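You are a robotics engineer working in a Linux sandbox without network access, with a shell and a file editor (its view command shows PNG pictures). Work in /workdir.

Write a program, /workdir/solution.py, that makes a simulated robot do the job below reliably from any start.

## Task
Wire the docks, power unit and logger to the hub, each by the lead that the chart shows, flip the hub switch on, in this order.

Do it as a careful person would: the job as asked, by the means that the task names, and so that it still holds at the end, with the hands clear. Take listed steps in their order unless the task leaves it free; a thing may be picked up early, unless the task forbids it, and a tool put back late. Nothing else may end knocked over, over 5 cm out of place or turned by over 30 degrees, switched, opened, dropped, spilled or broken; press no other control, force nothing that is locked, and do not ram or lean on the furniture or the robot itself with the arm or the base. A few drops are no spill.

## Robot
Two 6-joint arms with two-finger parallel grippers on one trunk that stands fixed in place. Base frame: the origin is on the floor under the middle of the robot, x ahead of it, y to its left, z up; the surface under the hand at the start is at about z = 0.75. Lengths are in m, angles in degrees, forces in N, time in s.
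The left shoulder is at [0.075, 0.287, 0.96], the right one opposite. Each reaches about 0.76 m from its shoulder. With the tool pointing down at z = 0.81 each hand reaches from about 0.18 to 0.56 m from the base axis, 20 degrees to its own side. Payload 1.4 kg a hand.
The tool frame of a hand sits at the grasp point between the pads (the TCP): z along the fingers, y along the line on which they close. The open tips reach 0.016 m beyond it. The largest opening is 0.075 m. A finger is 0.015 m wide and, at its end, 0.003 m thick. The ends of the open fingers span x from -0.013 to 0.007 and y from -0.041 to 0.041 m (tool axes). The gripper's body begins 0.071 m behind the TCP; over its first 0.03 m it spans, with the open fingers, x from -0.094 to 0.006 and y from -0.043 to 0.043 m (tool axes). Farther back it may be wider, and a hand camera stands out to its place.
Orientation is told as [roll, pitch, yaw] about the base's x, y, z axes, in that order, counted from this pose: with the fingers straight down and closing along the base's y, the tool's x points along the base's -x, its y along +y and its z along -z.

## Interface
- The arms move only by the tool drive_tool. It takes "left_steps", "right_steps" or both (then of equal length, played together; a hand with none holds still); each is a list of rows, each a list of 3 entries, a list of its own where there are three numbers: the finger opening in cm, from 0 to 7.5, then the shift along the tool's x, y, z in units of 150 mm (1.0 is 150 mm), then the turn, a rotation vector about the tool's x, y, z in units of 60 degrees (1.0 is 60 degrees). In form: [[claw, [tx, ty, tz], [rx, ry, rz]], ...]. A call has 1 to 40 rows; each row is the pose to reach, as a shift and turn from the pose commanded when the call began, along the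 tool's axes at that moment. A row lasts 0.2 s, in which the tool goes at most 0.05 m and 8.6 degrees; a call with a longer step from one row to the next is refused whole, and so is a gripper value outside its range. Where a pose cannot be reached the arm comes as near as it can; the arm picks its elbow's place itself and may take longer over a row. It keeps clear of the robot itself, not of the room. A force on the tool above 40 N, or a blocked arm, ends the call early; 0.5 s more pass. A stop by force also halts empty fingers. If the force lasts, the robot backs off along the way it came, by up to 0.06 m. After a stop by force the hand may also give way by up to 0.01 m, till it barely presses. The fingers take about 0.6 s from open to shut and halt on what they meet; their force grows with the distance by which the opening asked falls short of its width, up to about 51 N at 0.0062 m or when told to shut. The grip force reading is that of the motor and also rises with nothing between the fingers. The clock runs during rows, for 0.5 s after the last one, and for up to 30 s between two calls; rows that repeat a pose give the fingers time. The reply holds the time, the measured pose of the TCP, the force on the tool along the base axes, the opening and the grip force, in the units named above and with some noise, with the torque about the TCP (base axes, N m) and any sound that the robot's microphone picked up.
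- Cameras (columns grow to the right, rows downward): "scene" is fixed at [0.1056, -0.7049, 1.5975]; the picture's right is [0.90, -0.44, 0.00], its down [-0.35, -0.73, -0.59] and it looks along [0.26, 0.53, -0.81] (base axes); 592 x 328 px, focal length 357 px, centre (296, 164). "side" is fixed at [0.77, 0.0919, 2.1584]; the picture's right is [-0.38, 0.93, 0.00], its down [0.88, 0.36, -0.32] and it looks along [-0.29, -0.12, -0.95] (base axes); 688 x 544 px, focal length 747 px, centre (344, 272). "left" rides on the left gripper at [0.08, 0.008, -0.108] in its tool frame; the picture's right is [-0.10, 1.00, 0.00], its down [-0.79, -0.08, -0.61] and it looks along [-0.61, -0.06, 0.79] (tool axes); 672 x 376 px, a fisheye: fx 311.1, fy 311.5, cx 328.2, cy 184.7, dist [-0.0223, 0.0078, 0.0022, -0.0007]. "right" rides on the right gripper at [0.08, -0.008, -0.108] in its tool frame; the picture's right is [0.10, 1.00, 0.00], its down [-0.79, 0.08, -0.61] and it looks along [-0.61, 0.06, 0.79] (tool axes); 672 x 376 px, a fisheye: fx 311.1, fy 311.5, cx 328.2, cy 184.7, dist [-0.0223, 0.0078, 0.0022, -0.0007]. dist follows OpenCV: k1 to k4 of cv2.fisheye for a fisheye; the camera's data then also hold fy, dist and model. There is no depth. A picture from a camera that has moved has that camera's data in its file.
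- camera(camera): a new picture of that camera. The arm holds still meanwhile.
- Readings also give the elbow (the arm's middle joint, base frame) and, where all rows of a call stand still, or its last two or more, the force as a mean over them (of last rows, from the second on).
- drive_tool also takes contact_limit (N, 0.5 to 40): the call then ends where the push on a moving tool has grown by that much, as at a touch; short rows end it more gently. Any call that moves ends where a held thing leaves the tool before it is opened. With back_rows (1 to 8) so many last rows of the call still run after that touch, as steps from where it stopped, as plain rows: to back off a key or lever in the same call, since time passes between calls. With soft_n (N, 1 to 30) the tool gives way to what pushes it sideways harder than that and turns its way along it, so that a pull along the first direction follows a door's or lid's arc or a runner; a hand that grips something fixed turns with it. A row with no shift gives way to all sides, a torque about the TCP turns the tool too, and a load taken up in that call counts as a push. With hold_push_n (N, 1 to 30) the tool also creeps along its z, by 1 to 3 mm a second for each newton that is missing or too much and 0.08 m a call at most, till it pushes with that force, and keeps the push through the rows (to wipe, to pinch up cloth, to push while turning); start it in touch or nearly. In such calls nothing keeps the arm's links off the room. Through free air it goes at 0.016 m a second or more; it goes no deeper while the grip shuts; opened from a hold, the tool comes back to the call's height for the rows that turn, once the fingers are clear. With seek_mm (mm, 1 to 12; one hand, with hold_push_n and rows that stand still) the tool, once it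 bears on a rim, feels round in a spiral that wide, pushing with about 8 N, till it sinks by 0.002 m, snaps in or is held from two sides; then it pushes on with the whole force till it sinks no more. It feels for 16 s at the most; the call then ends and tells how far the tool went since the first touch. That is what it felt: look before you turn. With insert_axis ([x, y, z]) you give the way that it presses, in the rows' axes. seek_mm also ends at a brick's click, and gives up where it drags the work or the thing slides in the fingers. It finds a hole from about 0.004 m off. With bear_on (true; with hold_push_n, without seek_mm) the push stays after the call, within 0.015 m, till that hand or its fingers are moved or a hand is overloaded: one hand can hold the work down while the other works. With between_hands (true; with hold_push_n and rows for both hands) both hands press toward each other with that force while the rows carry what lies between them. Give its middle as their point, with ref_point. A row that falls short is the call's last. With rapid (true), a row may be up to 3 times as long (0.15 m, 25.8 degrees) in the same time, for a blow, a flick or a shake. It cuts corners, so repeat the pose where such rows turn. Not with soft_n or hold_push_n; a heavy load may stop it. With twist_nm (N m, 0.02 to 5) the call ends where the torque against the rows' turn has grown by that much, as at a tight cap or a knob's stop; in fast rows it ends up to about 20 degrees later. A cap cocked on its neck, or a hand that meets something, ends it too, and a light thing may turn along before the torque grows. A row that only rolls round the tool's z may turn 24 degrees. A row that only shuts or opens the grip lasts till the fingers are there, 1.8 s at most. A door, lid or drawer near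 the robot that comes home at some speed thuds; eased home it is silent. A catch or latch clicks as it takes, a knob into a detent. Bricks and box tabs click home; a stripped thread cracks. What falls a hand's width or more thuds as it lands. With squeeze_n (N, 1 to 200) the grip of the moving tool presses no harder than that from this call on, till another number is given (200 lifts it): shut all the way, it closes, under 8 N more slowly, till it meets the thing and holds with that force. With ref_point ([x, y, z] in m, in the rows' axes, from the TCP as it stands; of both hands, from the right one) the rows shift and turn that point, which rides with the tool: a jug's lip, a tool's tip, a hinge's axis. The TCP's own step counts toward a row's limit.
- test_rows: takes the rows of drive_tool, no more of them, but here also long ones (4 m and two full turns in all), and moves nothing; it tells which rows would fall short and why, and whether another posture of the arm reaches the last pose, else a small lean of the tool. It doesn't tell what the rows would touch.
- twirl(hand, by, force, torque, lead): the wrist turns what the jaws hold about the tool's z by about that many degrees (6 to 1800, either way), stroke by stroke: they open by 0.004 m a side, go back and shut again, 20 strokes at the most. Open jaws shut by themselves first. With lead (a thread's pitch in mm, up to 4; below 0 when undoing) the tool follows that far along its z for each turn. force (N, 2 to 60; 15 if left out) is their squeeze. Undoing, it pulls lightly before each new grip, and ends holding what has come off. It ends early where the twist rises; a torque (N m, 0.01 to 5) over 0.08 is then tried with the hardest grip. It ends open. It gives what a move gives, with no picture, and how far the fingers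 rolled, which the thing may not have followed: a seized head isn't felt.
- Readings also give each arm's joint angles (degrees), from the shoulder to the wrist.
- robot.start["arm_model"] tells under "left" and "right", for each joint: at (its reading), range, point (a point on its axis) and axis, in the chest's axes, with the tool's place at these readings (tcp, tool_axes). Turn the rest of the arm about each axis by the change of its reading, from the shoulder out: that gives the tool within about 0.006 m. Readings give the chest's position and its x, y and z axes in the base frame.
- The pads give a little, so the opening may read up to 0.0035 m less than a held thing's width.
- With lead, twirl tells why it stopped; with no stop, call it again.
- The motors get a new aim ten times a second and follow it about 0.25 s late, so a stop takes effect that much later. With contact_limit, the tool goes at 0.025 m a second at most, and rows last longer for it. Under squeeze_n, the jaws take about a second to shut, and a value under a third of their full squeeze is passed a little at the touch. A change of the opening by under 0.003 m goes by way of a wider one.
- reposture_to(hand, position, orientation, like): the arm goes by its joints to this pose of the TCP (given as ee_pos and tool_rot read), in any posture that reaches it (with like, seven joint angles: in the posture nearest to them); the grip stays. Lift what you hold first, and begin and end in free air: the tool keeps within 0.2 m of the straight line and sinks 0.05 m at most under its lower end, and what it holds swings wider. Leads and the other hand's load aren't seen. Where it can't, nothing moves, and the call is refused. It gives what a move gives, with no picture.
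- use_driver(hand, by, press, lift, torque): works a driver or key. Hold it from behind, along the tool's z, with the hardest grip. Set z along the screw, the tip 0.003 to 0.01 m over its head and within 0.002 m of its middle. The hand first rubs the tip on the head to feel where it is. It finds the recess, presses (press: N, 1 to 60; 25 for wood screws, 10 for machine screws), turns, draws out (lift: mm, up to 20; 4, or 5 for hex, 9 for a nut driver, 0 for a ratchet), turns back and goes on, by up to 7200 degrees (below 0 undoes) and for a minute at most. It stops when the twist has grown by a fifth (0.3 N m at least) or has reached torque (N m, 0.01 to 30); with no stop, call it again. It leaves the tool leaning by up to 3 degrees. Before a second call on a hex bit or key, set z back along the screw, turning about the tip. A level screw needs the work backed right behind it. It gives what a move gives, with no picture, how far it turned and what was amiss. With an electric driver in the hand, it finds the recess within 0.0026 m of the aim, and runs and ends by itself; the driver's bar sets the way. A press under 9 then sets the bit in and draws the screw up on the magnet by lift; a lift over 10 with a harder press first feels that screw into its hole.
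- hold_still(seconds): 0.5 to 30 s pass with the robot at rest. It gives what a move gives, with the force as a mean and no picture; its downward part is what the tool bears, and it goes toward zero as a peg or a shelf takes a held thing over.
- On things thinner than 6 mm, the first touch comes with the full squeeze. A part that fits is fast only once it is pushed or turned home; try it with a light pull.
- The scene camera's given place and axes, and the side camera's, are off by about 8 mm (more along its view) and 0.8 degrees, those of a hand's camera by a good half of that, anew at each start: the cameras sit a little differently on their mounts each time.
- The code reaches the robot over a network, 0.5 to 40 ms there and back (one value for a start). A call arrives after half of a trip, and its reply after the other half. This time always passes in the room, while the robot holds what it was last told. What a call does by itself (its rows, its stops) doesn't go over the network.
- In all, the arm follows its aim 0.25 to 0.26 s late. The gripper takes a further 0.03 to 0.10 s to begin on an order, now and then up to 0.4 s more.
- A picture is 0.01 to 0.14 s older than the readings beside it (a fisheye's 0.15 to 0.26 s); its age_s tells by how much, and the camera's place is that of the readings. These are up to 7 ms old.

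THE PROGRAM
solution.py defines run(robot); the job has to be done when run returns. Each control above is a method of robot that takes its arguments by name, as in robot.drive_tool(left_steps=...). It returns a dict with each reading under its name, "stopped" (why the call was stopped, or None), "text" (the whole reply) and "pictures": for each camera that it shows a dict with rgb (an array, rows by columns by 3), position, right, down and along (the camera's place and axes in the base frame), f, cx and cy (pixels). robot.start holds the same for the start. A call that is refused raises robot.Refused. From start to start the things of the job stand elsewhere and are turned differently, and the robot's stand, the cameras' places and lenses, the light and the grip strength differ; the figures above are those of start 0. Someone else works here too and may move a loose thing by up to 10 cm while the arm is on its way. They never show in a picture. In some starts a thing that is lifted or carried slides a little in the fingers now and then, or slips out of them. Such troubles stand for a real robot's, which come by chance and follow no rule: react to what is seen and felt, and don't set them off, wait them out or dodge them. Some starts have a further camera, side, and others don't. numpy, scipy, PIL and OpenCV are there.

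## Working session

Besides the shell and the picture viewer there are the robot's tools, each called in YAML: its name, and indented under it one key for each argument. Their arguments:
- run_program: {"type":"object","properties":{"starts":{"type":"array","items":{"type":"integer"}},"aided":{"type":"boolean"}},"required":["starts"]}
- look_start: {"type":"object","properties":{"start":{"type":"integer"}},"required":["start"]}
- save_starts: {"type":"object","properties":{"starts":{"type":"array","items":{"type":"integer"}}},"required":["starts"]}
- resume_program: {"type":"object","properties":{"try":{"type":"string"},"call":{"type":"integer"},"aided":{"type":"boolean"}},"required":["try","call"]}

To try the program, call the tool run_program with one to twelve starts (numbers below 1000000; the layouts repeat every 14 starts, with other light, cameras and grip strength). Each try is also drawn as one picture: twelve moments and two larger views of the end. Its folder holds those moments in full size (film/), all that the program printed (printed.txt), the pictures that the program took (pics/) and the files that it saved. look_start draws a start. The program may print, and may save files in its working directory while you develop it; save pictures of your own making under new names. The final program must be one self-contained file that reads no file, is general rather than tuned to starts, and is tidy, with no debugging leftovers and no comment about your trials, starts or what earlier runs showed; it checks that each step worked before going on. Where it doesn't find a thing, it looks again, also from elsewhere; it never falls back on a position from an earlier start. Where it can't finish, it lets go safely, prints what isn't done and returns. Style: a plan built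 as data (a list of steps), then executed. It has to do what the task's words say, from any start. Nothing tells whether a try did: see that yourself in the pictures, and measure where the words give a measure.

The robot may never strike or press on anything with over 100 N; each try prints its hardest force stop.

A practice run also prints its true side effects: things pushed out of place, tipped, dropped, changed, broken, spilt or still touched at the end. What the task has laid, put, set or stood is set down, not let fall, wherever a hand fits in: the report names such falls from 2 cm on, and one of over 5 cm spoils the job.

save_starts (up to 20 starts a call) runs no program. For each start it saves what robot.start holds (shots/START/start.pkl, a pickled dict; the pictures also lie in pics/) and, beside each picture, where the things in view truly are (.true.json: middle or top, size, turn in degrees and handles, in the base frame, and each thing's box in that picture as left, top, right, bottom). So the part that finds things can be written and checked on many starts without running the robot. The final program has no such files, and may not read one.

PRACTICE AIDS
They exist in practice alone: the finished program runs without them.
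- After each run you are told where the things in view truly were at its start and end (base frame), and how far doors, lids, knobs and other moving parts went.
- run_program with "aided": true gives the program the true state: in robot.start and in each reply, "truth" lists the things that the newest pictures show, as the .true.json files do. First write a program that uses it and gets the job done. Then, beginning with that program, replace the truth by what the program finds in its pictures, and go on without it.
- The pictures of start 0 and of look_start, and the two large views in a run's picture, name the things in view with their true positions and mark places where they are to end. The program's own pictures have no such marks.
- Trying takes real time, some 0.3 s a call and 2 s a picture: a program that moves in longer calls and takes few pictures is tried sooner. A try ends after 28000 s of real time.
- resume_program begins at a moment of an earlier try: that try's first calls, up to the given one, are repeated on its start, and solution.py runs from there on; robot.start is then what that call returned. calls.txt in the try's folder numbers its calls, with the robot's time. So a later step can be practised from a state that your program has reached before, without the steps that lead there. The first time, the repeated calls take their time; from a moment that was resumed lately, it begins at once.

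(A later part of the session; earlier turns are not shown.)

```bash
cd /workdir; cat src/g_job.py
```

```text
# ---------------------------------------------------------------- the job

LEARNING_POSES = [(-0.09, 0.06, 0.18, 0, 12), (-0.04, 0.12, 0.13, -20, 10), (-0.05, 0.1, 0.1, 0, 30),
                  (-0.03, 0.05, 0.09, -40, 35), (0, 0.1, 0.1, -70, 25), (-0.02, 0.05, 0.1, 20, 35),
                  (-0.12, 0.05, 0.12, -10, 15)]
FLEX = 0.00035  # how far the arm yields unseen for each newton that it presses with
# For each try at a socket: the way along which the tip first pushes leads aside, how wide it feels round,
# and the hardest press.
TRIES = [(None, 0.004, 14), (None, 0.006, 14), (X, 0.005, 18), (Y, 0.007, 22), (-X, 0.006, 22)]
LEAST_FILL = {**dict.fromkeys(DOCK_Y, 0.2), "black": 0.5, "white": -0.45}
LEAST_SHARPNESS = 0.41


def from_above(sights):
    return -6 * sights[:, 2]


def staleness(sights, used):
    """How much these lines of sight resemble those that were used."""
    return sum(np.exp(-(degrees_between(sights, sight) / 25) ** 2) for sight in used)


def pinched(plug, pose, gap):
    """Where the pads bring a plug that was at this pose in the hand, and which of its axes they close along."""
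    near_metal = (pose.inv() @ PAD)[2] > -0.01  # there a gap that fits the wrong side means that only the metal is held
    misfit = plug.misfit(gap) + (np.abs(pose.R[1, :2]) < 0.45) * (1 if near_metal else 0.0003)
    if misfit.min() > 0.0018:
        raise Trouble(f"the fingers are {1000 * gap:.1f} mm apart, which does not fit the plug")
    side, along = misfit.argmin(), unit(pose.z * [1, 0, 1])
    across = np.copysign(1, pose.R[1, side]) * Y
    face = pose @ MIDDLE * [1, 0, 1] + BODY / 2 * along
    return Pose.from_axes(face, np.cross(across, along) if side else across, along), side


def leaning(plug, seat, degrees):
    """The pose of a plug that is bent over in its socket, away from the robot."""
    rise = plug.tip[2] * np.abs(np.radians(degrees))
    return seat.turned(about(Y, degrees), plug.tip).shifted(np.multiply.outer(rise, Z))


class Job:
    """The steps of the plan.

    ends lists the plugs that belong into sockets so far. seated holds, for each socket that is done,
    its load and the plug's pose.
    """

    def __init__(self, robot):
        self.rig, self.planner = Rig(robot), None
        self.arms, self.ends, self.seated, self.arches = self.rig.arms, [], {}, {}

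    @property
    def holder(self):
        return next((arm for arm in self.arms.values() if arm.load), None)

    def calibrate(self):
        """Lets each hand find the devices from many sides, which tells where the hand truly is."""
        self.withdraw()
        for hand, arm in self.arms.items():
            side, pictures = SIDE[hand], []
            for x, y, z, yaw, lean in LEARNING_POSES * 2:
                if len(arm.model.sightings) >= ENOUGH_SIGHTINGS:
                    break
                tools = Pose([x, side * y, z] + np.linspace(0, -0.12, 9)[:, None] * X, tool_axes(side * yaw, lean))
                with suppress(Trouble):
                    arm.travel(tools[np.minimum(arm.model.room(tools), 6).argmax()])
                pictures.append(arm.look())
                note(hand, pictures[-1].quality, tw(pictures[-1].pose.minus(pictures[-1].guess)))  #D
            for y in (0.05, 0.3):
                with suppress(Trouble):
                    arm.travel(arm.viewpoint(np.array([-0.16, side * y, 0]), 0.3, from_above, alone=True)[1])
                pictures.append(arm.look())
            if len(arm.model.sightings) < ENOUGH_SIGHTINGS:
                raise Trouble(f"the {hand} camera did not find the devices")
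            arm.model.learn_tips(pictures, arm.gap)
            note(hand, len(arm.model.sightings), mm(arm.model.terms[:3]), np.degrees(arm.model.terms[3:12]).round(1), mm(arm.model.terms[18:21]))  #D
            arm.opening = 0.025
            self.withdraw()
        self.planner = Planner(self.rig)

    def look_at(self, target, distance, liking):
        options = [(*arm.viewpoint(target, distance, liking, alone=True), arm) for arm in self.arms.values()]
        _, tool, arm = min(options, key=lambda option: option[0] + 0.5 * option[2].resting)
        if tool is None:
            raise Trouble("no hand can get a view of that place")
        arm.other.rest()
        arm.travel(tool)
        return arm.look()

    def find(self, load, leniency):
        """Looks for the loose plug, first where it is expected; returns its pose and pictures of it."""
        places = [spot for spot in SURVEY if not load.fast or norm(spot - load.far) < CORD + 0.05]
        for spot in [load.spot, *sorted(places, key=lambda spot: norm(spot - load.spot))]:
            above = self.look_at(spot + 0.03 * Z, 0.285, from_above)
            found = search_plugs(load.plug, load.colour, [above], load.may_lie_at, 4)
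            note('search', load.colour, mm(spot), above.quality, [(round(s), mm(p @ MIDDLE).round().tolist()) for s, p in found])  #D
            for score, guess in found[:2]:
                if score > (8 if load.colour == "white" else 20) and load.may_lie_at(guess @ MIDDLE):
                    pose, pictures, ruled_out = self.inspect(load, guess, above, leniency)
                    if pictures:
                        return pose, [above, *pictures]
                    load.strike(guess @ MIDDLE, 1 + ruled_out)
                    load.strike(pose @ MIDDLE, 1 + 2 * ruled_out)
        load.strikes = NOWHERE
        raise Lost(f"the {load.colour} lead's {load.plug.name} plug was not found")

    def trace(self, load, pose, pictures):
        """Notes the course of a lead that stands in a socket and has its loose plug at this pose."""
        if load.fast:
            self.rig.lead = trace_lead(slack_lead(pose @ CORD_END, -pose.z, load.far, Z), load.colour, pictures)[3:]

    def inspect(self, load, pose, above, leniency):
        """Takes a close look at what may be the plug.

        Returns its pose, two pictures of it if it is the plug, and whether it surely is not.
        """
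        ray, pictures, convincing, spurned = unit(pose @ MIDDLE - above.pose.p), [above], None, []
        kinds = (USB_A, USB_C) if load.colour in DOCK_Y and not load.fast else (load.plug,)
        least_fill, least_sharpness = LEAST_FILL[load.colour] - 3 * leniency, LEAST_SHARPNESS - leniency
        pose = pose.shifted(ray * max((pose @ MIDDLE)[2] - 0.015, 0) / max(-ray[2], 0.3))
        self.trace(load, pose, pictures)

        def framed(picture):
            pixels = picture.project(pose @ (1.3 * load.plug.corners))
            return picture.sees(pixels, norm(pose.p - picture.pose.p) - 0.02).mean() > 0.84

        def aslant(sights):
            apart = sum(np.minimum(degrees_between(sights, pose.p - picture.pose.p), 40) / 12
                        for picture in pictures + spurned)
            steep = np.minimum(-sights[:, 2], 0.65 if pictures else 1)
            return apart + 5 * steep - 1.5 * np.abs(sights @ pose.z) - np.maximum(sights[:, 1], 0)

        def along_ray(spots):
            return load.may_lie_at(spots) & (norm(np.cross(spots - above.pose.p, ray)) < 0.025)

        for _ in range(3):
            spurned += [picture for picture in pictures if not framed(picture)]
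            pictures = [picture for picture in pictures if framed(picture)][-1:]
            pictures.append(self.look_at(pose @ MIDDLE, 0.2, aslant))
            starts = [pose] + [pose for _, pose in search_plugs(load.plug, load.colour, pictures, along_ray, 1)]
            views = [View(picture, load.colour, starts[-1] @ MIDDLE) for picture in pictures]
            fits = [(*fit_resting(plug, views, starts), plug) for plug in kinds]
            pose, _, plug = max(fits, key=lambda fit: fit[1])
            fill, sharpness = np.transpose([view.agreement(plug, pose) for view in views])
            note('inspect', plug.name, desc(pose), [round(f[1]) for f in fits], np.round([fill, sharpness], 2).T.tolist(), pictures[-1].quality)  #D
            show('inspect', views, plug, pose, starts[-1])  #D
            if not load.may_lie_at(pose @ MIDDLE):
                return pose, None, True
            if framed(pictures[-1]) and (fill[-1] < least_fill or sharpness[-1] < least_sharpness):
                if convincing is None:
                    return pose, None, True
                pose, convincing, spurned = convincing, None, spurned + [pictures.pop()]
            elif framed(pictures[-1]) and sharpness[-1] > 0.57:
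                convincing = pose
            if sum(map(framed, pictures)) == 2 and fill[0] > least_fill - 0.4 and sharpness[0] > least_sharpness - 0.07:
                return (pose, pictures, False) if plug is load.plug else (pose, None, True)
        return pose, None, False

    def pick(self, load, leniency):
        plug = load.plug
        pose, pictures = self.find(load, leniency)
        load.twist, load.far = 0.0, load.far if load.fast else None
        load.follow(pose)
        load.socket = max(load.sockets, key=lambda socket: norm(SOCKETS[socket] - load.far))
        self.trace(load, pose, pictures)
        move = self.planner.plan(load, pose, pictures=pictures[1:])
        if not move:
            raise Lost(f"the {load.colour} plug lies where no hand can take it")
        arm, grip = move["arm"], pose.inv() @ move["tool"]
        arm.other.rest()
        arm.opening = move["width"] + move["play"]
        arm.travel(above_table(move["tool"], arm.opening).backed(STAND_OFF))
        arm.failures.append((arm.model.joints(move["tool"]), 25))
        load.strike(pose @ MIDDLE, 1)
        views = [View(picture, load.colour, pose @ MIDDLE, slack=slack)
                 for picture, slack in zip([*pictures[1:], arm.look()], (0.0015, 0.001, 0.0003))]
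        pose = fit_plug(plug, views, pose, [0.0015, 0.0015, 0.0015, 4, 4, 8], resting(plug))[0]
        fill, sharpness = views[-1].agreement(plug, pose)
        note('pregrasp', desc(pose), np.round([fill, sharpness], 2), 'grip slant', degrees_between(grip.z, Z).round(), mm(grip @ PAD), mm(arm.opening), 'roll', np.degrees(np.arcsin((pose @ grip).y[2])).round())  #D
        show('pregrasp', views, plug, pose, pose)  #D
        if fill < LEAST_FILL[load.colour] - 0.5 or sharpness < LEAST_SHARPNESS - 0.1 - leniency:
            raise Trouble(f"the {load.colour} plug is no longer where it was")
        wide, tool = (above_table(pose @ grip, opening) for opening in (arm.opening, move["width"] + SNUG))
        for back, shake, tries in ((0.015, 1, 3), (0.004, 0.5, 1)):
            if arm.settle(wide.backed(back), 0.0015, shake, tries=tries) > 0.008:
                raise Trouble("something holds the hand back")
        if norm(wide.p - tool.p) > 0.0008:
            arm.drive([arm.model.joints(wide) + arm.sag])
            arm.grip(move["width"] + SNUG)
        if (tool @ FINGERTIP)[2] < 0.008:
            arm.drive([arm.pressing(tool.backed(-0.002), FINGERTIP, -force * Z) + arm.sag for force in (0, 1, 2)])
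        else:
            arm.settle(tool, shake=0.5, tries=1)
        note('at grasp', tw(arm.pose.minus(tool)))  #D
        gap = arm.grip(0)
        note('gap', mm(gap))  #D
        load.pose, arm.load = pinched(plug, tool.inv() @ pose, gap)[0], load
        load.doubt, load.suspect, load.moves, load.strikes = 2.2, False, 0, load.strikes[:-1]
        arm.failures.pop()
        arm.slide(tool.backed(STAND_OFF))

    def fit_in_hand(self, arm, views, may_turn):
        """The plug's pose in the hand. It seldom slides and hardly ever turns, so these need strong evidence."""
        load, fits = arm.load, []
        guess, side = pinched(load.plug, load.pose, arm.gap)
        cases = [(guess, 0.001 * load.doubt, 1.6 * load.doubt, 0), (guess, 0.0045, 3, 12)]
        cases += [(guess, 0.005, 18, 18), (guess, 0.005, 18, 18), (guess @ END_FOR_END, 0.003, 12, 30)] * may_turn
        for start, slide, turn, handicap in cases:
            loose = np.arange(3) != side
            spread = np.concatenate([np.where(loose, slide, 0.0004), np.where(loose, 1.5, turn)])
            pose, score = fit_plug(load.plug, views, start, spread)
            fits.append((score - handicap * (len(views) / 2) ** 0.5, pose))
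        pose = max(fits, key=lambda fit: fit[0])[1]
        agreement = np.array([view.agreement(load.plug, pose) for view in views[-2:]])  #D
        note('measure', arm.hand, mm(arm.gap), mm(pose @ MIDDLE - load.pose @ MIDDLE), np.degrees(pose.minus(load.pose)[3:]).round(1), 'slant', degrees_between(pose.z, Z).round(), [round(f[0]) for f in fits], agreement.round(2).tolist(), [v.picture.quality for v in views[-2:]])  #D
        show('measure', views[-2:], load.plug, pose, guess)  #D
        return pose

    def measure(self, arm, sights=None):
        """Finds how the plug sits in the hand, by both hands' cameras, and returns their pictures.

        sights is given where the other hand watches from the side. Only then can a turn be told,
        and a great change is looked at from a second side before it is believed.
        """
        load, views = arm.load, []
        while True:
            pictures = [arm.look(), arm.other.look()]
            views += [View(picture, load.colour, load.pose @ MIDDLE, pictures[0].tool, slack, in_hand=True)
                      for picture, slack in zip(pictures, (0.0003, 0.0013))]
            pose = self.fit_in_hand(arm, views, may_turn=sights is not None)
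            if sights is None or len(views) > 2 or pose.angle_to(load.pose) < 10 and norm(pose.p - load.pose.p) < 0.005:
                load.pose, load.doubt = pose, 1
                return pictures
            self.watch(arm, sights)

    def locate(self, load, pictures, slacks):
        """Where the plug in hand is on the bench, by the pictures that measured it."""
        pose = pictures[0].tool @ load.pose
        views = [View(picture, load.colour, pose @ MIDDLE, slack=slack, in_hand=True)
                 for picture, slack in zip(pictures, slacks)]
        return fit_plug(load.plug, views, pose, [0.0012, 0.0012, 0.0012, 1, 1, 1])[0]

    def hand_over(self, giver, step):
        load, taker, grips = giver.load, giver.other, step["grips"]
        plug, width = load.plug, float(grip_gap(load.plug, grips[0]))
        tool = step["place"] @ load.pose.inv()
        if giver.nearness(giver.model.joints(tool)) > 1 + giver.nearness(giver.model.joints(tool), alone=True):
            taker.rest()
        giver.travel(tool)
        taker.opening = width + PLAY
        taker.travel((giver.pose @ load.pose @ grips[step["station"]]).backed(STAND_OFF))
        pictures = self.measure(giver)
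        pose, load.suspect = self.locate(load, pictures, (0.001, 0.0001)), True
        costs = squeeze(hands_apart(plug, load.pose.inv(), grips)) + step["onward"]
        note('handover', costs.round(1), step['station'])  #D
        if not costs.min() < step["onward"][step["station"]] + 12:
            raise Trouble("there is no room on the plug for the other hand")
        grip = grips[costs.argmin()]
        tool = taker.pose @ pictures[1].tool.inv() @ pose @ grip
< truncated lines 260-529 >
...plugs[costs.argmin()]), round(costs.min(), 1))  #D
        if not np.isfinite(costs.min()):
            raise Trouble(f"there is no place to set the {load.colour} plug down")
        arm.other.rest()
        arm.travel(tool.backed(STAND_OFF))
        arm.slide(tool)
        arm.load = None
        arm.grip(arm.gap + PLAY)
        arm.slide(tool.backed(STAND_OFF))

    def get_clear(self):
        """After trouble: opens the empty hands, and takes both away from what they are near."""
        for arm in sorted(self.arms.values(), key=lambda arm: arm.load is not None):
            if arm.load and arm.grip(0) < 0.001:
                arm.load = None
            if not arm.load and arm.opening < 0.005:
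                arm.grip(min(max(arm.gap + PLAY, 0.02), OPEN))
            with suppress(Trouble):
                arm.bend_elbow()
            ways = [arm.pose.backed(0.05), arm.pose.shifted(0.04 * Z), arm.pose.backed(0.02)][bool(arm.load):]
            for way in ways if arm.nearness(arm.q) > 3 else []:
                with suppress(Trouble):
                    if arm.model.room(way) > 1:
                        arm.slide(way)
                        break

    def empty_hands(self):
        """Sets down what a hand holds."""
        for _ in range(3):
            self.get_clear()
            with suppress(Trouble):
                return self.holder and self.lay_down(self.holder)

    def advance(self, arm, setbacks):
        """Takes the plug in hand one move nearer to its socket, or sets it down if it sits badly."""
        load = arm.load
        fits = load.plug.misfit(arm.gap).min() < 0.0018 and load.moves < 9 and setbacks < 4
        load.moves += 1
        if fits and load.suspect:
            load.suspect, load.doubt, sights = False, 2, []
            self.watch(arm, sights)
            self.measure(arm, sights)
        move = fits and self.planner.plan(load, arm.pose @ load.pose, arm)
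        if not move:
            self.lay_down(arm)
        elif move["passes"]:
            self.hand_over(arm, move["passes"][0])
        else:
            self.insert(arm, move["seat"])

    def plug_in(self, load, leniency):
        """Brings one end of a lead into its socket, trying again after trouble."""
        setbacks = picks = searches = 0
        while load.socket not in self.seated:
            if setbacks > 7 or not self.holder and (picks == 5 or searches > (not load.fast)):
                raise Trouble(f"the {load.colour} plug did not get into '{load.socket}'")
            try:
                if self.holder:
                    self.advance(self.holder, setbacks)
                    continue
                setbacks, picks = 0, picks + 1
                self.pick(load, leniency + 0.05 * searches)
                if not load.fast:
                    self.lay_out(self.holder)
            except SETBACKS as trouble:
                print(f"Setback: {trouble}.")
                note('TROUBLE', why())  #D
                glance(self.rig, 'trouble')  #D
                self.get_clear()
                setbacks, searches = setbacks + 1, searches + isinstance(trouble, Lost)

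    def views_of(self, socket):
        """Yields views of the plug in this socket from two sides; each is taken only when it is asked for."""
        (load, seat), seen = self.seated[socket], []
        points = seat.p + np.outer([0.004, 0.014, 0.024], Z)

        def plainly(sights):
            return (4 * self.in_plain_view(load.colour, points, sights) - 5 * np.maximum(-sights[:, 2] - 0.6, 0)
                    + 6 * np.minimum(np.abs(sights[:, 1]), 0.6) - 3 * staleness(sights, seen))

        for _ in range(2):
            picture = self.look_at(points[1], 0.22, plainly)
            seen.append(points[1] - picture.pose.p)
            note('view', socket, unit(seen[-1]).round(2), round(norm(seen[-1]), 2), picture.quality)  #D
            yield View(picture, load.colour, points[1] - 0.02 * unit(seen[-1]))

    def sureness(self, socket):
        """How well a plug is seen in this socket: above zero it seems to be there."""
        (load, seat), sharpness = self.seated[socket], []
        for view in self.views_of(socket):
            sharpness.append(view.agreement(load.plug, seat)[1])
            note('seated?', socket, np.round(sharpness, 2), np.round(view.agreement(load.plug, seat)[0], 2))  #D
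            show('sure', [view], load.plug, seat, seat)  #D
            if sharpness[-1] > 0.6:
                break
        return np.mean(sharpness) - (0.37 if load.colour == "white" else 0.45)

    def lean_of(self, socket):
        """The angle by which the plug in this socket is clearly seen to be bent over, or 0."""
        (load, seat), angles, scores = self.seated[socket], np.arange(-28, 29, 4), 0
        shifts = 0.5 * np.stack(np.meshgrid(range(-3, 4), range(-3, 4)), -1).reshape(-1, 1, 2)
        for view in self.views_of(socket):
            scores = scores + np.array([view.score(load.plug, Pose.join([pose] * len(shifts)), shifts).max()
                                        for pose in leaning(load.plug, seat, angles)])
            evidence = scores[np.abs(angles) > 10].max() - scores[np.abs(angles) < 6].max()
            note('lean', socket, angles[scores.argmax()], round(evidence, 1), scores.round())  #D
            show('lean', [view], load.plug, leaning(load.plug, seat, angles[scores.argmax()]), seat)  #D
            if evidence < -4:
                break
        return angles[scores.argmax()] if evidence > 10 else 0

    def press_home(self, socket, lean=0):
        """Grips the plug in this socket, sets it upright and presses it. Returns whether it was out or loose."""
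        (load, seat), arm = self.seated[socket], self.take_seated(socket, lean)
        if not arm:
            self.forget(socket)
            return True
        grip = leaning(load.plug, seat, lean).inv() @ arm.model.tool(arm.aim_q - arm.sag)
        tools = leaning(load.plug, seat, lean * np.array([0.6, 0.2, -0.2, -0.2, 0, 0])) @ grip
        said = arm.drive([arm.pressing(tool.shifted(-0.00025 * force * Z), PAD, -force * Z) + arm.sag
                          for tool, force in zip(tools, (3, 6, 10, 13, 13, 13))], pressing=True)
        note('pressed', tw(arm.pose.minus(tools[-1])), mm(arm.gap), arm.reading('force'))  #D
        self.release(arm)
        print(f"The plug in '{socket}'", "was loose and is home again." if "snap" in said else "is firm.")
        return "snap" in said

    def check_plugs(self):
        """Accounts for the plugs that were heard to come out, by trying those ill seen, small, or near the noise."""
        sureness = {socket: (self.sureness(socket) - 0.1 * (load.plug is USB_C)
                             + 0.8 * min(norm(seat.p - self.rig.popped_at), 0.25))
                    for socket, (load, seat) in self.seated.items() if self.rig.pops}
        note('sureness', {s: round(v, 2) for s, v in sureness.items()}) if sureness else 0  #D
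        for socket in sorted(sureness, key=sureness.get)[:self.rig.pops + 5]:
            try:
                if self.rig.pops and self.press_home(socket):
                    self.rig.pops -= 1
            except SETBACKS:
                note('TROUBLE', why())  #D
                self.get_clear()
                if self.sureness(socket) < -0.03:
                    self.forget(socket)
                    self.rig.pops -= 1
        self.rig.pops = 0

    def next_load(self, undone, failures):
        """The plug to see to next. After every second failure that is the lead's other one, even if it is seated."""
        ends = [end for end in undone if end[0] == undone[0][0]]
        colour, plug, _ = ends[failures % len(ends)]
        load = Load(self.rig, colour, plug, [socket for _, kind, socket in ends if kind is plug])
        for socket, (mate, seat) in self.seated.items():
            if mate.colour == colour and failures % 2:
                return self.unplug(socket)
            if mate.colour == colour:
                load.spot = (SOCKETS[load.socket] if mate.fast else mate.far) * [1, 1, 0]
                load.far, load.fast = seat @ CORD_END, True
        return load

    def wire(self, colour, *ends):
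        """Joins two sockets by a lead."""
        self.ends += [(colour, plug, socket) for plug, socket in ends]
        self.mend()

    def mend(self):
        """Puts in every plug that is due and is not in its socket, including those that come out meanwhile."""
        failures = 0
        for _ in range(16):
            try:
                self.check_plugs()
                undone = [end for end in self.ends if end[2] not in self.seated]
                if not undone:
                    return
                note('-----', *[getattr(a, 'name', a) for a in undone[0]], failures > 0)  #D
                self.plug_in(self.next_load(undone, failures), 0.04 * (failures > 1))
                failures = 0
                for arm in self.arms.values():
                    arm.failures.clear()
                save_state(self)  #D
            except SETBACKS:
                note('STUCK', why())  #D
                failures += 1
                self.empty_hands()
                if self.holder or failures > 5:
                    raise
        raise Trouble("plugs keep coming out")

    def straighten(self):
        """Sets the docks' plugs upright: their thin ends let a hand or a lead bend them over without a sound."""
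        for socket in [name + " dock" for name in DOCK_Y]:
            for _ in range(3):
                try:
                    lean = self.lean_of(socket)
                    if not lean:
                        break
                    print(f"The plug in '{socket}' leans by {abs(lean)} degrees.")
                    self.press_home(socket, lean)
                except SETBACKS:
                    note('TROUBLE', why())  #D
                    self.get_clear()
                self.mend()

    def find_knob(self, seen):
        """The middle of the top of the switch's knob. seen lists the lines of sight along which it was hidden."""
        target = KNOB_ON - KNOB_TRAVEL / 2
        picture = self.look_at(target, 0.2, lambda sights: 4 * sights @ [0.5, 0, -0.85] - 3 * staleness(sights, seen))
        spots = KNOB_ON + 0.001 * np.array([[x, y, 0] for x in range(-19, 7) for y in range(-4, 5)])
        inside = RANDOM.uniform([-0.0065, -0.007, -0.013], [0.0065, 0.007, 0], (400, 3))
        match = picture.sample(picture.project(spots[:, None] + inside), picture.likeness("orange")).mean(1)
        note('knob', mm(spots[match.argmax()]), match.max().round(2), picture.quality)  #D
        if match.max() < max(0.45 - 0.06 * len(seen), 0.2):
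            seen.append(target - picture.pose.p)
            raise Trouble("the switch was not seen")
        return spots[match.argmax()]

    def slide_knob(self, knob, way, force):
        """Takes the knob between two fingers and slides it this far along x."""
        turns = tool_axes(RANDOM.uniform(-12, 12, 300), RANDOM.uniform(25, 50, 300))
        tools, opening = Pose(knob + 0.001 * Z - turns @ PAD, turns), KNOB[4] - KNOB[1] + 0.01
        costs = {arm: self.planner.hold_cost_near(arm, tools, opening) + np.abs(tools.y[:, 0]) * 20
                 + arm.crowding(arm.model.joints(tools.shifted(way * X))) for arm in self.arms.values()}
        arm = min(costs, key=lambda arm: costs[arm].min())
        tool = tools[costs[arm].argmin()]
        note('slide', arm.hand, costs[arm].min().round(1), tool.z.round(2))  #D
        if not np.isfinite(costs[arm].min()):
            raise Trouble("no hand can get at the switch")
        arm.other.rest()
        arm.opening = opening
        arm.travel(tool.backed(STAND_OFF))
        arm.settle(tool.backed(0.02), 0.0015, tries=3)
        arm.settle(tool, 0.0015, 0.5, tries=2)
        if arm.grip(0) < 0.008:
            raise Trouble("the fingers missed the switch")
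        ahead = np.sign(way) * X
        stroke = way * X + 0.002 * ahead
        arm.drive([arm.pressing(tool.shifted(share * stroke), PAD, share ** 0.5 * force * ahead) + arm.sag
                   for share in (0.1, 0.25, 0.4, 0.55, 0.7, 0.85, 1, 1)], pressing=True)
        note('slid', mm(arm.gap), tw(arm.pose.minus(tool)), arm.reading('force'))  #D
        glance(self.rig, 'switch')  #D
        self.release(arm)

    def set_switch(self, goal):
        """Slides the knob until it is seen at this end of its travel."""
        slides, seen = 0, []
        for _ in range(10):
            try:
                knob = self.find_knob(seen)
                way = goal[0] - knob[0]
                if way * np.sign(goal[0] - KNOB_ON[0] + KNOB_TRAVEL[0] / 2) < (0.0018 if slides < 2 else 0.0035):
                    return
                slides += 1
                self.slide_knob(knob, way, min(2 + 2 * slides, 12))
            except SETBACKS:
                note('TROUBLE', why())  #D
                self.get_clear()
        raise Trouble("the switch could not be set")

    def switch_on(self):
        """Ends with the switch on and the hands clear. If that pulls a plug out, it is put back with the switch off."""
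        for _ in range(3):
            self.withdraw()
            self.mend()
            self.set_switch(KNOB_ON)
            self.withdraw()
            if not self.rig.pops:
                return
            self.set_switch(KNOB_ON - KNOB_TRAVEL)
        raise Trouble("plugs keep coming out")

    def withdraw(self):
        """Takes both hands, empty, out of the way."""
        self.empty_hands()
        for arm in [*self.arms.values()] * 3:
            with suppress(Trouble):
                arm.rest()

    def let_go_safely(self):
        """Ends a job that cannot be finished: sets down or lets go of what is held, and withdraws."""
        with suppress(*SETBACKS):
            self.empty_hands()
            if self.holder:
                self.holder.grip(OPEN / 2)
                self.holder.load = None
            self.withdraw()


PLAN = [
    ("calibrate",),
    ("wire", "yellow", (USB_A, "2"), (USB_C, "yellow dock")),
    ("wire", "green", (USB_A, "3"), (USB_C, "green dock")),
    ("wire", "red", (USB_A, "1"), (USB_C, "red dock")),
    ("wire", "blue", (USB_A, "4"), (USB_C, "blue dock")),
    ("wire", "black", (BARREL, "POWER"), (BARREL, "power unit")),
    ("wire", "white", (USB_B, "DATA"), (USB_B, "logger")),
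    ("straighten",),
    ("switch_on",),
]


def run(robot):
    job = Job(robot)
    for index, (step, *arguments) in enumerate(PLAN):
        try:
            getattr(job, step)(*arguments)
        except Exception as trouble:
            job.let_go_safely()
            print(f"Stopped: {trouble}. Not done:", ", ".join(" ".join(left[:2]) for left in PLAN[index:]))
            print("Sockets still empty:", ", ".join(socket for socket in SOCKETS if socket not in job.seated) or "none")
            return
    print("All six leads snapped in at both ends, and the switch is on.")
```

```bash
cd /workdir; sed -n 255,535p src/g_job.py
```

```text
        note('handover', costs.round(1), step['station'])  #D
        if not costs.min() < step["onward"][step["station"]] + 12:
            raise Trouble("there is no room on the plug for the other hand")
        grip = grips[costs.argmin()]
        tool = taker.pose @ pictures[1].tool.inv() @ pose @ grip
        taker.failures.append((taker.model.joints(tool), 25))
        taker.settle(tool.backed(0.025), 0.0012, tries=3)
        taker.settle(tool, 0.001, 0.5, tries=2)
        glance(self.rig, 'meet')  #D
        taken = pinched(plug, grip.inv(), taker.grip(0))[0]
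        note('taken', mm(taker.gap), tw(taker.pose.minus(tool)))  #D
        taker.failures.pop()
        leaving = giver.pose.backed(STAND_OFF)
        load.pose, load.doubt, load.suspect = taken, 1.7, False
        giver.load, taker.load = None, load
        giver.grip(giver.gap + PLAY)
        giver.slide(leaving)
        self.measure(taker)
        giver.back_off()

    def in_plain_view(self, colour, points, sights):
        """For each line of sight, the share of the points that are in view with nothing of this colour behind them."""
        alike = self.rig.boxes[[colour in paints for paints in self.rig.paints]]
        return 1 - np.mean([hidden(point - 0.012 * sights, point - sights, self.rig.boxes)
                            | hidden(point + 0.015 * sights, point + sights, alike) for point in points], 0)

    def watch(self, arm, sights):
        """Lets the other hand look at the plug in this one along a new line of sight, which is added to sights."""
        load, watcher = arm.load, arm.other
        points = arm.pose @ load.pose @ np.outer([0.01, -0.002, -0.014], Z)
        leads = np.vstack([self.rig.lead[3:], self.rig.cords])

        def sideways(lines):
            crossed = np.exp(-(degrees_between(lines[:, None], points[1] - leads).min(1) / 12) ** 2)
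            steep = np.maximum(np.abs(lines[:, 2] + 0.42) - 0.15, 0)
            return (4 * np.minimum(np.abs(lines @ arm.pose.y), 0.8) - 6 * steep
                    + 3 * self.in_plain_view(load.colour, points, lines) - 2 * staleness(lines, sights) - crossed)

        tool = watcher.viewpoint(points[0], 0.225, sideways, alone=False)[1]
        note('watch', 'twist', round(load.twist), unit(points[0] - tool @ LENS).round(2), watcher.risk(watcher.model.joints(tool)).round(1))  #D
        if tool is None:
            raise Trouble("the other hand cannot get a view of the plug")
        watcher.travel(tool)
        sights.append(points[0] - tool @ LENS)
        glance(self.rig, 'hover')  #D

    def aim_at(self, arm, seat, sights):
        """Measures the plug against its socket.

        Returns the tool's pose with the tip at the mouth, and the tip in the tool's frame.
        """
        load = arm.load
        for _ in range(3):
            before, pictures = load.pose, self.measure(arm, sights)
            corners = pictures[0].tool @ load.pose @ load.plug.corners
            slacks = [0.0002 if centre_on_mouth(picture, load.socket, corners) else slack
                      for picture, slack in zip(pictures, (0.0004, 0.0008))]
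            carried = arm.pose.inv() @ self.locate(load, pictures, slacks)
            tool, tip = seat.backed(load.plug.tip[2]) @ carried.inv(), carried @ load.plug.tip
            note('aim', slacks, *[getattr(p, 'mouth', None) for p in pictures], 'refit', mm(arm.pose @ tip - pictures[0].tool @ load.pose @ load.plug.tip), 'off', mm(arm.pose @ tip - seat.p))  #D
            if before.angle_to(load.pose) < 6:
                break
            if self.planner.seating(arm, load.plug, seat, Pose.join([load.pose.inv()])) > 12:
                raise Trouble(f"the {load.colour} plug has turned in the fingers")
            arm.settle(tool.shifted(0.012 * Z), point=tip, tries=1)
        return tool, tip

    def insert(self, arm, seat):
        load, sights, outcomes = arm.load, [], []
        tool = seat.backed(load.plug.tip[2]) @ load.pose.inv()
        descent = arm.model.joints(tool.shifted([0.05 * Z, 0 * Z]))
        if (arm.nearness(descent) - arm.nearness(descent, alone=True)).max() > 1:
            arm.other.rest()
        arm.travel(tool.shifted(0.045 * Z))
        arm.settle(tool.shifted(0.012 * Z), tries=1)
        for attempt, (sweep, width, hardest) in enumerate(TRIES):
            if attempt % 2 == 0:
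                self.watch(arm, sights)
            tool, tip = self.aim_at(arm, seat, sights)
            if sweep is not None:
                way = tool.shifted([0.012 * (Z - sweep), 0.002 * Z - 0.012 * sweep, 0.002 * Z + 0.012 * sweep])
                arm.drive(arm.model.joints(way) + arm.sag, 0.006)
            outcomes.append(self.press(arm, tool, tip, width, hardest))
            if "home" in outcomes:
                return self.let_go(arm, seat)
            arm.settle(tool.shifted(0.01 * Z), point=tip, tries=1)
            if outcomes.count("jammed") == 2:
                break
        arm.failures.append((arm.q, 25))
        raise Trouble(f"the {load.colour} plug did not go into '{load.socket}'")

    def press(self, arm, tool, tip, width, hardest):
        """Presses the plug's tip down from this pose. Returns "home" if it snapped in, else "jammed" or "missed".

        If need be the tip feels round for the socket. A plug that jams on its way in is let align itself
        in a light grip, and is then rocked.
        """
        load, length, depths = arm.load, arm.load.plug.tip[2], []

        def pushing(depth, force, aside=0 * X, tilt=0 * X):
            pose = tool.turned(spin(tilt), tip).shifted(width * aside - depth * Z)
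            return arm.pressing(pose, tip, 1.5 * aside - force * Z) + arm.sag

        def sunk(force):
            way = tool @ tip - arm.pose @ tip
            return way[2] - FLEX * force if norm(way[:2]) < 0.0035 + width else -1

        def home(way):
            said = arm.drive(way + [pushing(0.005, 4), pushing(0.006, 6)], pressing=True)
            depths.append(np.clip(sunk(0), 0, 0.004))
            note(name, mm(arm.pose @ tip - tool @ tip), 'snap' in said, arm.reading('force'))  #D
            for force in range(10, hardest + 1, 4):
                if "snap" in said or "blocked" in said or sunk(force - 4) < (-0.0005 if force == 10 else 0.0005):
                    break
                said = arm.drive([pushing(length, force)] * 2, pressing=True)
                note('home', force, mm(arm.pose @ tip - tool @ tip), 'snap' in said, arm.reading('force'))  #D
            return "snap" in said

        radii = np.concatenate([np.linspace(0.3, 1.1, round(4200 * width)), [0.6, 0.3]])
        spiral = about(Z, RANDOM.uniform(0, 360) + 51.0 * np.arange(len(radii))) @ X * radii[:, None]
        straight = [pushing(depth, force) for depth, force in ((0, 0), (0.002, 0), (0.003, 1), (0.004, 2))]
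        arm.settle(tool.shifted(0.003 * Z), 0.0007, point=tip)
        name = 'press'  #D
        if home(straight):
            return "home"
        name = 'wiggle'  #D
        early = max(0.0025 - depths[0], 0)  # an early touch means that the tip stands farther out
        tool = tool.shifted(-0.8 * early * unit(tool.z * [1, 1, 0]))
        if home([pushing(depths[0], 3, aside) for aside in spiral]):
            return "home"
        arm.drive([pushing(0.005, 2)] * 2, pressing=True)
        note('relaxed', mm(sunk(2)))  #D
        jammed = sunk(2) > 0.002
        if jammed:
            arm.drive([arm.q + arm.sag] * 2)
            arm.grip(0, rows=5, squeeze_n=3)
            arm.grip(0, rows=5, squeeze_n=200)
            tilts = 0.07 * about(Z, 60.0 * np.arange(12)) @ X + 0.04 * np.cos(2.4 * np.arange(12))[:, None] * Z
            rocking = [pushing(length, 11, tilt=tilt) for tilt in tilts]
            said = arm.drive([pushing(0.7 * length, 6), *rocking], pressing=True)
            note('rocked', mm(arm.pose @ tip - tool @ tip), 'snap' in said, mm(arm.gap))  #D
            name = 'again'  #D
            if "snap" in said or home([]):
                return "home"
        show('missed', [View(a.look(), arm.load.colour, tool @ tip) for a in (arm, arm.other)], arm.load.plug, arm.pose @ arm.load.pose, tool)  #D
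        load.doubt = 2
        arm.drive(straight[1::-1] + [pushing(-0.005, -2)])
        return "jammed" if jammed else "missed"

    def let_go(self, arm, seat):
        """Leaves the plug in its socket."""
        load = arm.load
        load.follow(seat)
        self.seated[load.socket], arm.load = (load, seat), None
        print(f"Plugged the {load.colour} lead into '{load.socket}'.")
        if load.fast:
            self.arches[load.colour], self.rig.lead = self.rig.lead[::2], NOWHERE
        self.note_obstacles()
        self.release(arm)
        glance(self.rig, 'done')  #D

    @staticmethod
    def release(arm):
        """Stops pressing, opens the fingers and draws them out."""
        arm.drive([arm.q + arm.sag] * 2)
        leaving = arm.pose.backed(0.04)
        arm.grip(arm.gap + 0.01)
        arm.slide(leaving)
        if arm.nearness(arm.model.joints(leaving.backed(0.1))) > 1:
            arm.other.rest()
        arm.back_off()

    def note_obstacles(self):
        rig, plugs = self.rig, self.seated.values()
        boxes = [[*seat.p[:2] - load.plug.size / 2, 0, *seat.p[:2] + load.plug.size / 2, seat.p[2] - CORD_END[2]]
                 for load, seat in plugs]
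        rig.boxes = np.vstack([FIXTURES, *boxes])
        rig.paints = FIXTURE_PAINT + [[load.colour] for load, _ in plugs]
        rig.cords = np.vstack([NOWHERE, *self.arches.values()])
        rig.spans = np.array([rig.spans[0]] + [[seat @ CORD_END for load, seat in plugs if load.colour == colour]
                                               for colour in self.arches])

    def forget(self, socket):
        """Notes that this socket is empty again."""
        print(f"The socket '{socket}' is empty again.")
        self.arches.pop(self.seated.pop(socket)[0].colour, None)
        self.note_obstacles()

    def take_seated(self, socket, lean=0):
        """Grips the plug in this socket so that it can be pressed home. Returns the arm, or None if it is gone."""
        (load, seat), grips = self.seated[socket], self.planner.grips
        stances = [leaning(load.plug, seat, angle) for angle in {0, lean}]
        costs = {arm: np.max([self.planner.seating(arm, load.plug, stance, grips) for stance in stances], 0)
                 + weakness(load.plug, grips) for arm in self.arms.values()}
        arm = min(costs, key=lambda arm: costs[arm].min())
        if not np.isfinite(costs[arm].min()):
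            raise Trouble(f"no hand can take the plug in '{socket}'")
        grip = grips[np.unravel_index(costs[arm].argmin(), costs[arm].shape)]
        tool, width = leaning(load.plug, seat, lean) @ grip, float(grip_gap(load.plug, grip))
        note('unplug', socket, arm.hand, round(costs[arm].min(), 1), tool.z.round(2), tool.y.round(2))  #D
        arm.other.rest()
        arm.opening = width + PLAY
        arm.travel(tool.backed(STAND_OFF))
        arm.failures.append((arm.model.joints(tool), 25))
        show('take', [View(arm.look(), load.colour, seat.p)], load.plug, seat, seat)  #D
        arm.look()
        arm.settle(tool.backed(0.025), 0.0012, tries=3)
        arm.settle(tool, 0.001, 0.5, tries=2)
        gap = arm.grip(0, rows=4)
        note('gap in socket', mm(gap), arm.reading('grasp_force'))  #D
        if gap + PAD_GIVE < width - 0.001 or arm.reading("grasp_force") < 20:
            self.release(arm)
            return None
        pinched(load.plug, grip.inv(), gap)
        arm.failures.pop()
        return arm

    def unplug(self, socket):
        """Takes a plug out of its socket again, and returns it as a load."""
        (seated, seat), arm, pops = self.seated[socket], self.take_seated(socket), self.rig.pops
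        load = Load(self.rig, seated.colour, seated.plug, [socket])
        if arm:
            tool = arm.model.tool(arm.aim_q - arm.sag)
            arm.drive([arm.pressing(tool.shifted(height * Z), PAD, force * Z) + arm.sag
                       for height, force in ((0.001, 3), (0.003, 6), (0.006, 8), (0.012, 8), (0.025, 6), (0.04, 0))])
            glance(self.rig, 'unplugged')  #D
            if self.rig.pops == pops and arm.gap < 0.002:
                raise Trouble(f"the fingers slid off the plug in '{socket}'")
            self.rig.pops = max(self.rig.pops - 1, pops)
        self.forget(socket)
        load.spot, load.far = seat.p * [1, 1, 0], seated.far
        if arm:
            load.pose, arm.load = pinched(load.plug, tool.inv() @ seat, arm.gap)[0], load
            self.lay_out(arm)
        return load

    def lay_out(self, arm):
        """Lifts the lead until it hangs free of the others, and lets its far end down in the open."""
        load, socket = arm.load, SOCKETS[arm.load.socket]
        aside = np.sqrt(0.24 ** 2 - (socket[0] + 0.14) ** 2)
        far = min((np.array([-0.14, socket[1] + side * aside, 0]) for side in (1, -1)),
                  key=lambda far: norm(far - load.far) + (abs(far[1]) > 0.33))
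        turns = Rotation.random(4000, random_state=RANDOM).as_matrix()
        plugs = Pose(far + 0.33 * Z + 0.06 * turns[..., 2], turns)
        tools = plugs @ load.pose.inv()
        lowered = tools.shifted(-0.06 * Z)
        costs = (self.planner.hold_cost(arm, tools) + cramp(arm.model.room(lowered))
                 + 3 * np.maximum(-plugs.z[:, 2], 0) + 2 * tools.z[:, 2] - 2 * plugs.z @ unit(socket - far)
                 + 0.005 * np.abs(arm.model.joints(tools) - arm.q).max(-1))
        note('lay out', mm(load.far), mm(far), round(costs.min(), 1), plugs.z[costs.argmin()].round(2))  #D
        if np.isfinite(costs.min()):
            arm.other.rest()
            arm.travel(tools[costs.argmin()])
            self.rig.call("hold_still", seconds=1.5)
            glance(self.rig, 'hanging')  #D
            load.far, load.twist = far, 0.0
            arm.slide(lowered[costs.argmin()])

    def lay_down(self, arm):
        """Sets the plug down in front of the hub, so that a loose lead lies straight and far from the table's edge."""
        load, count = arm.load, 3000
        tools = Pose(RANDOM.uniform([-0.17, -0.3, 0], [-0.09, 0.3, 0], (count, 3)),
                     tool_axes(RANDOM.uniform(-180, 180, count), RANDOM.uniform(-35, 50, count)))
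        lowest = (tools @ load.pose @ load.plug.corners)[..., 2].min(1)
        tools = above_table(tools.shifted((0.007 - lowest)[:, None] * Z), arm.gap + PLAY)
        plugs = tools @ load.pose
        costs = (self.planner.hold_cost_near(arm, tools, arm.gap + PLAY) + load.strain(plugs.shifted(0.04 * Z))
                 + 3 * np.abs(plugs.z[:, 2]) + 2 * dot(plugs.z, unit(load.far - plugs.p))
                 + 5 * norm(tools.p - arm.pose.p))
        if not load.fast:
            tails = plugs @ (-CORD * Z)
            astray = norm(np.maximum(np.abs(tails[:, :2] + [0.12, 0]) - [0.04, 0.42], 0))
            costs += 5 * norm(tails - load.far) + 60 * astray
        tool = tools[costs.argmin()]
        note('lay down', desc(plugs[costs.argmin()]), round(costs.min(), 1))  #D
        if not np.isfinite(costs.min()):
            raise Trouble(f"there is no place to set the {load.colour} plug down")
        arm.other.rest()
        arm.travel(tool.backed(STAND_OFF))
        arm.slide(tool)
        arm.load = None
```

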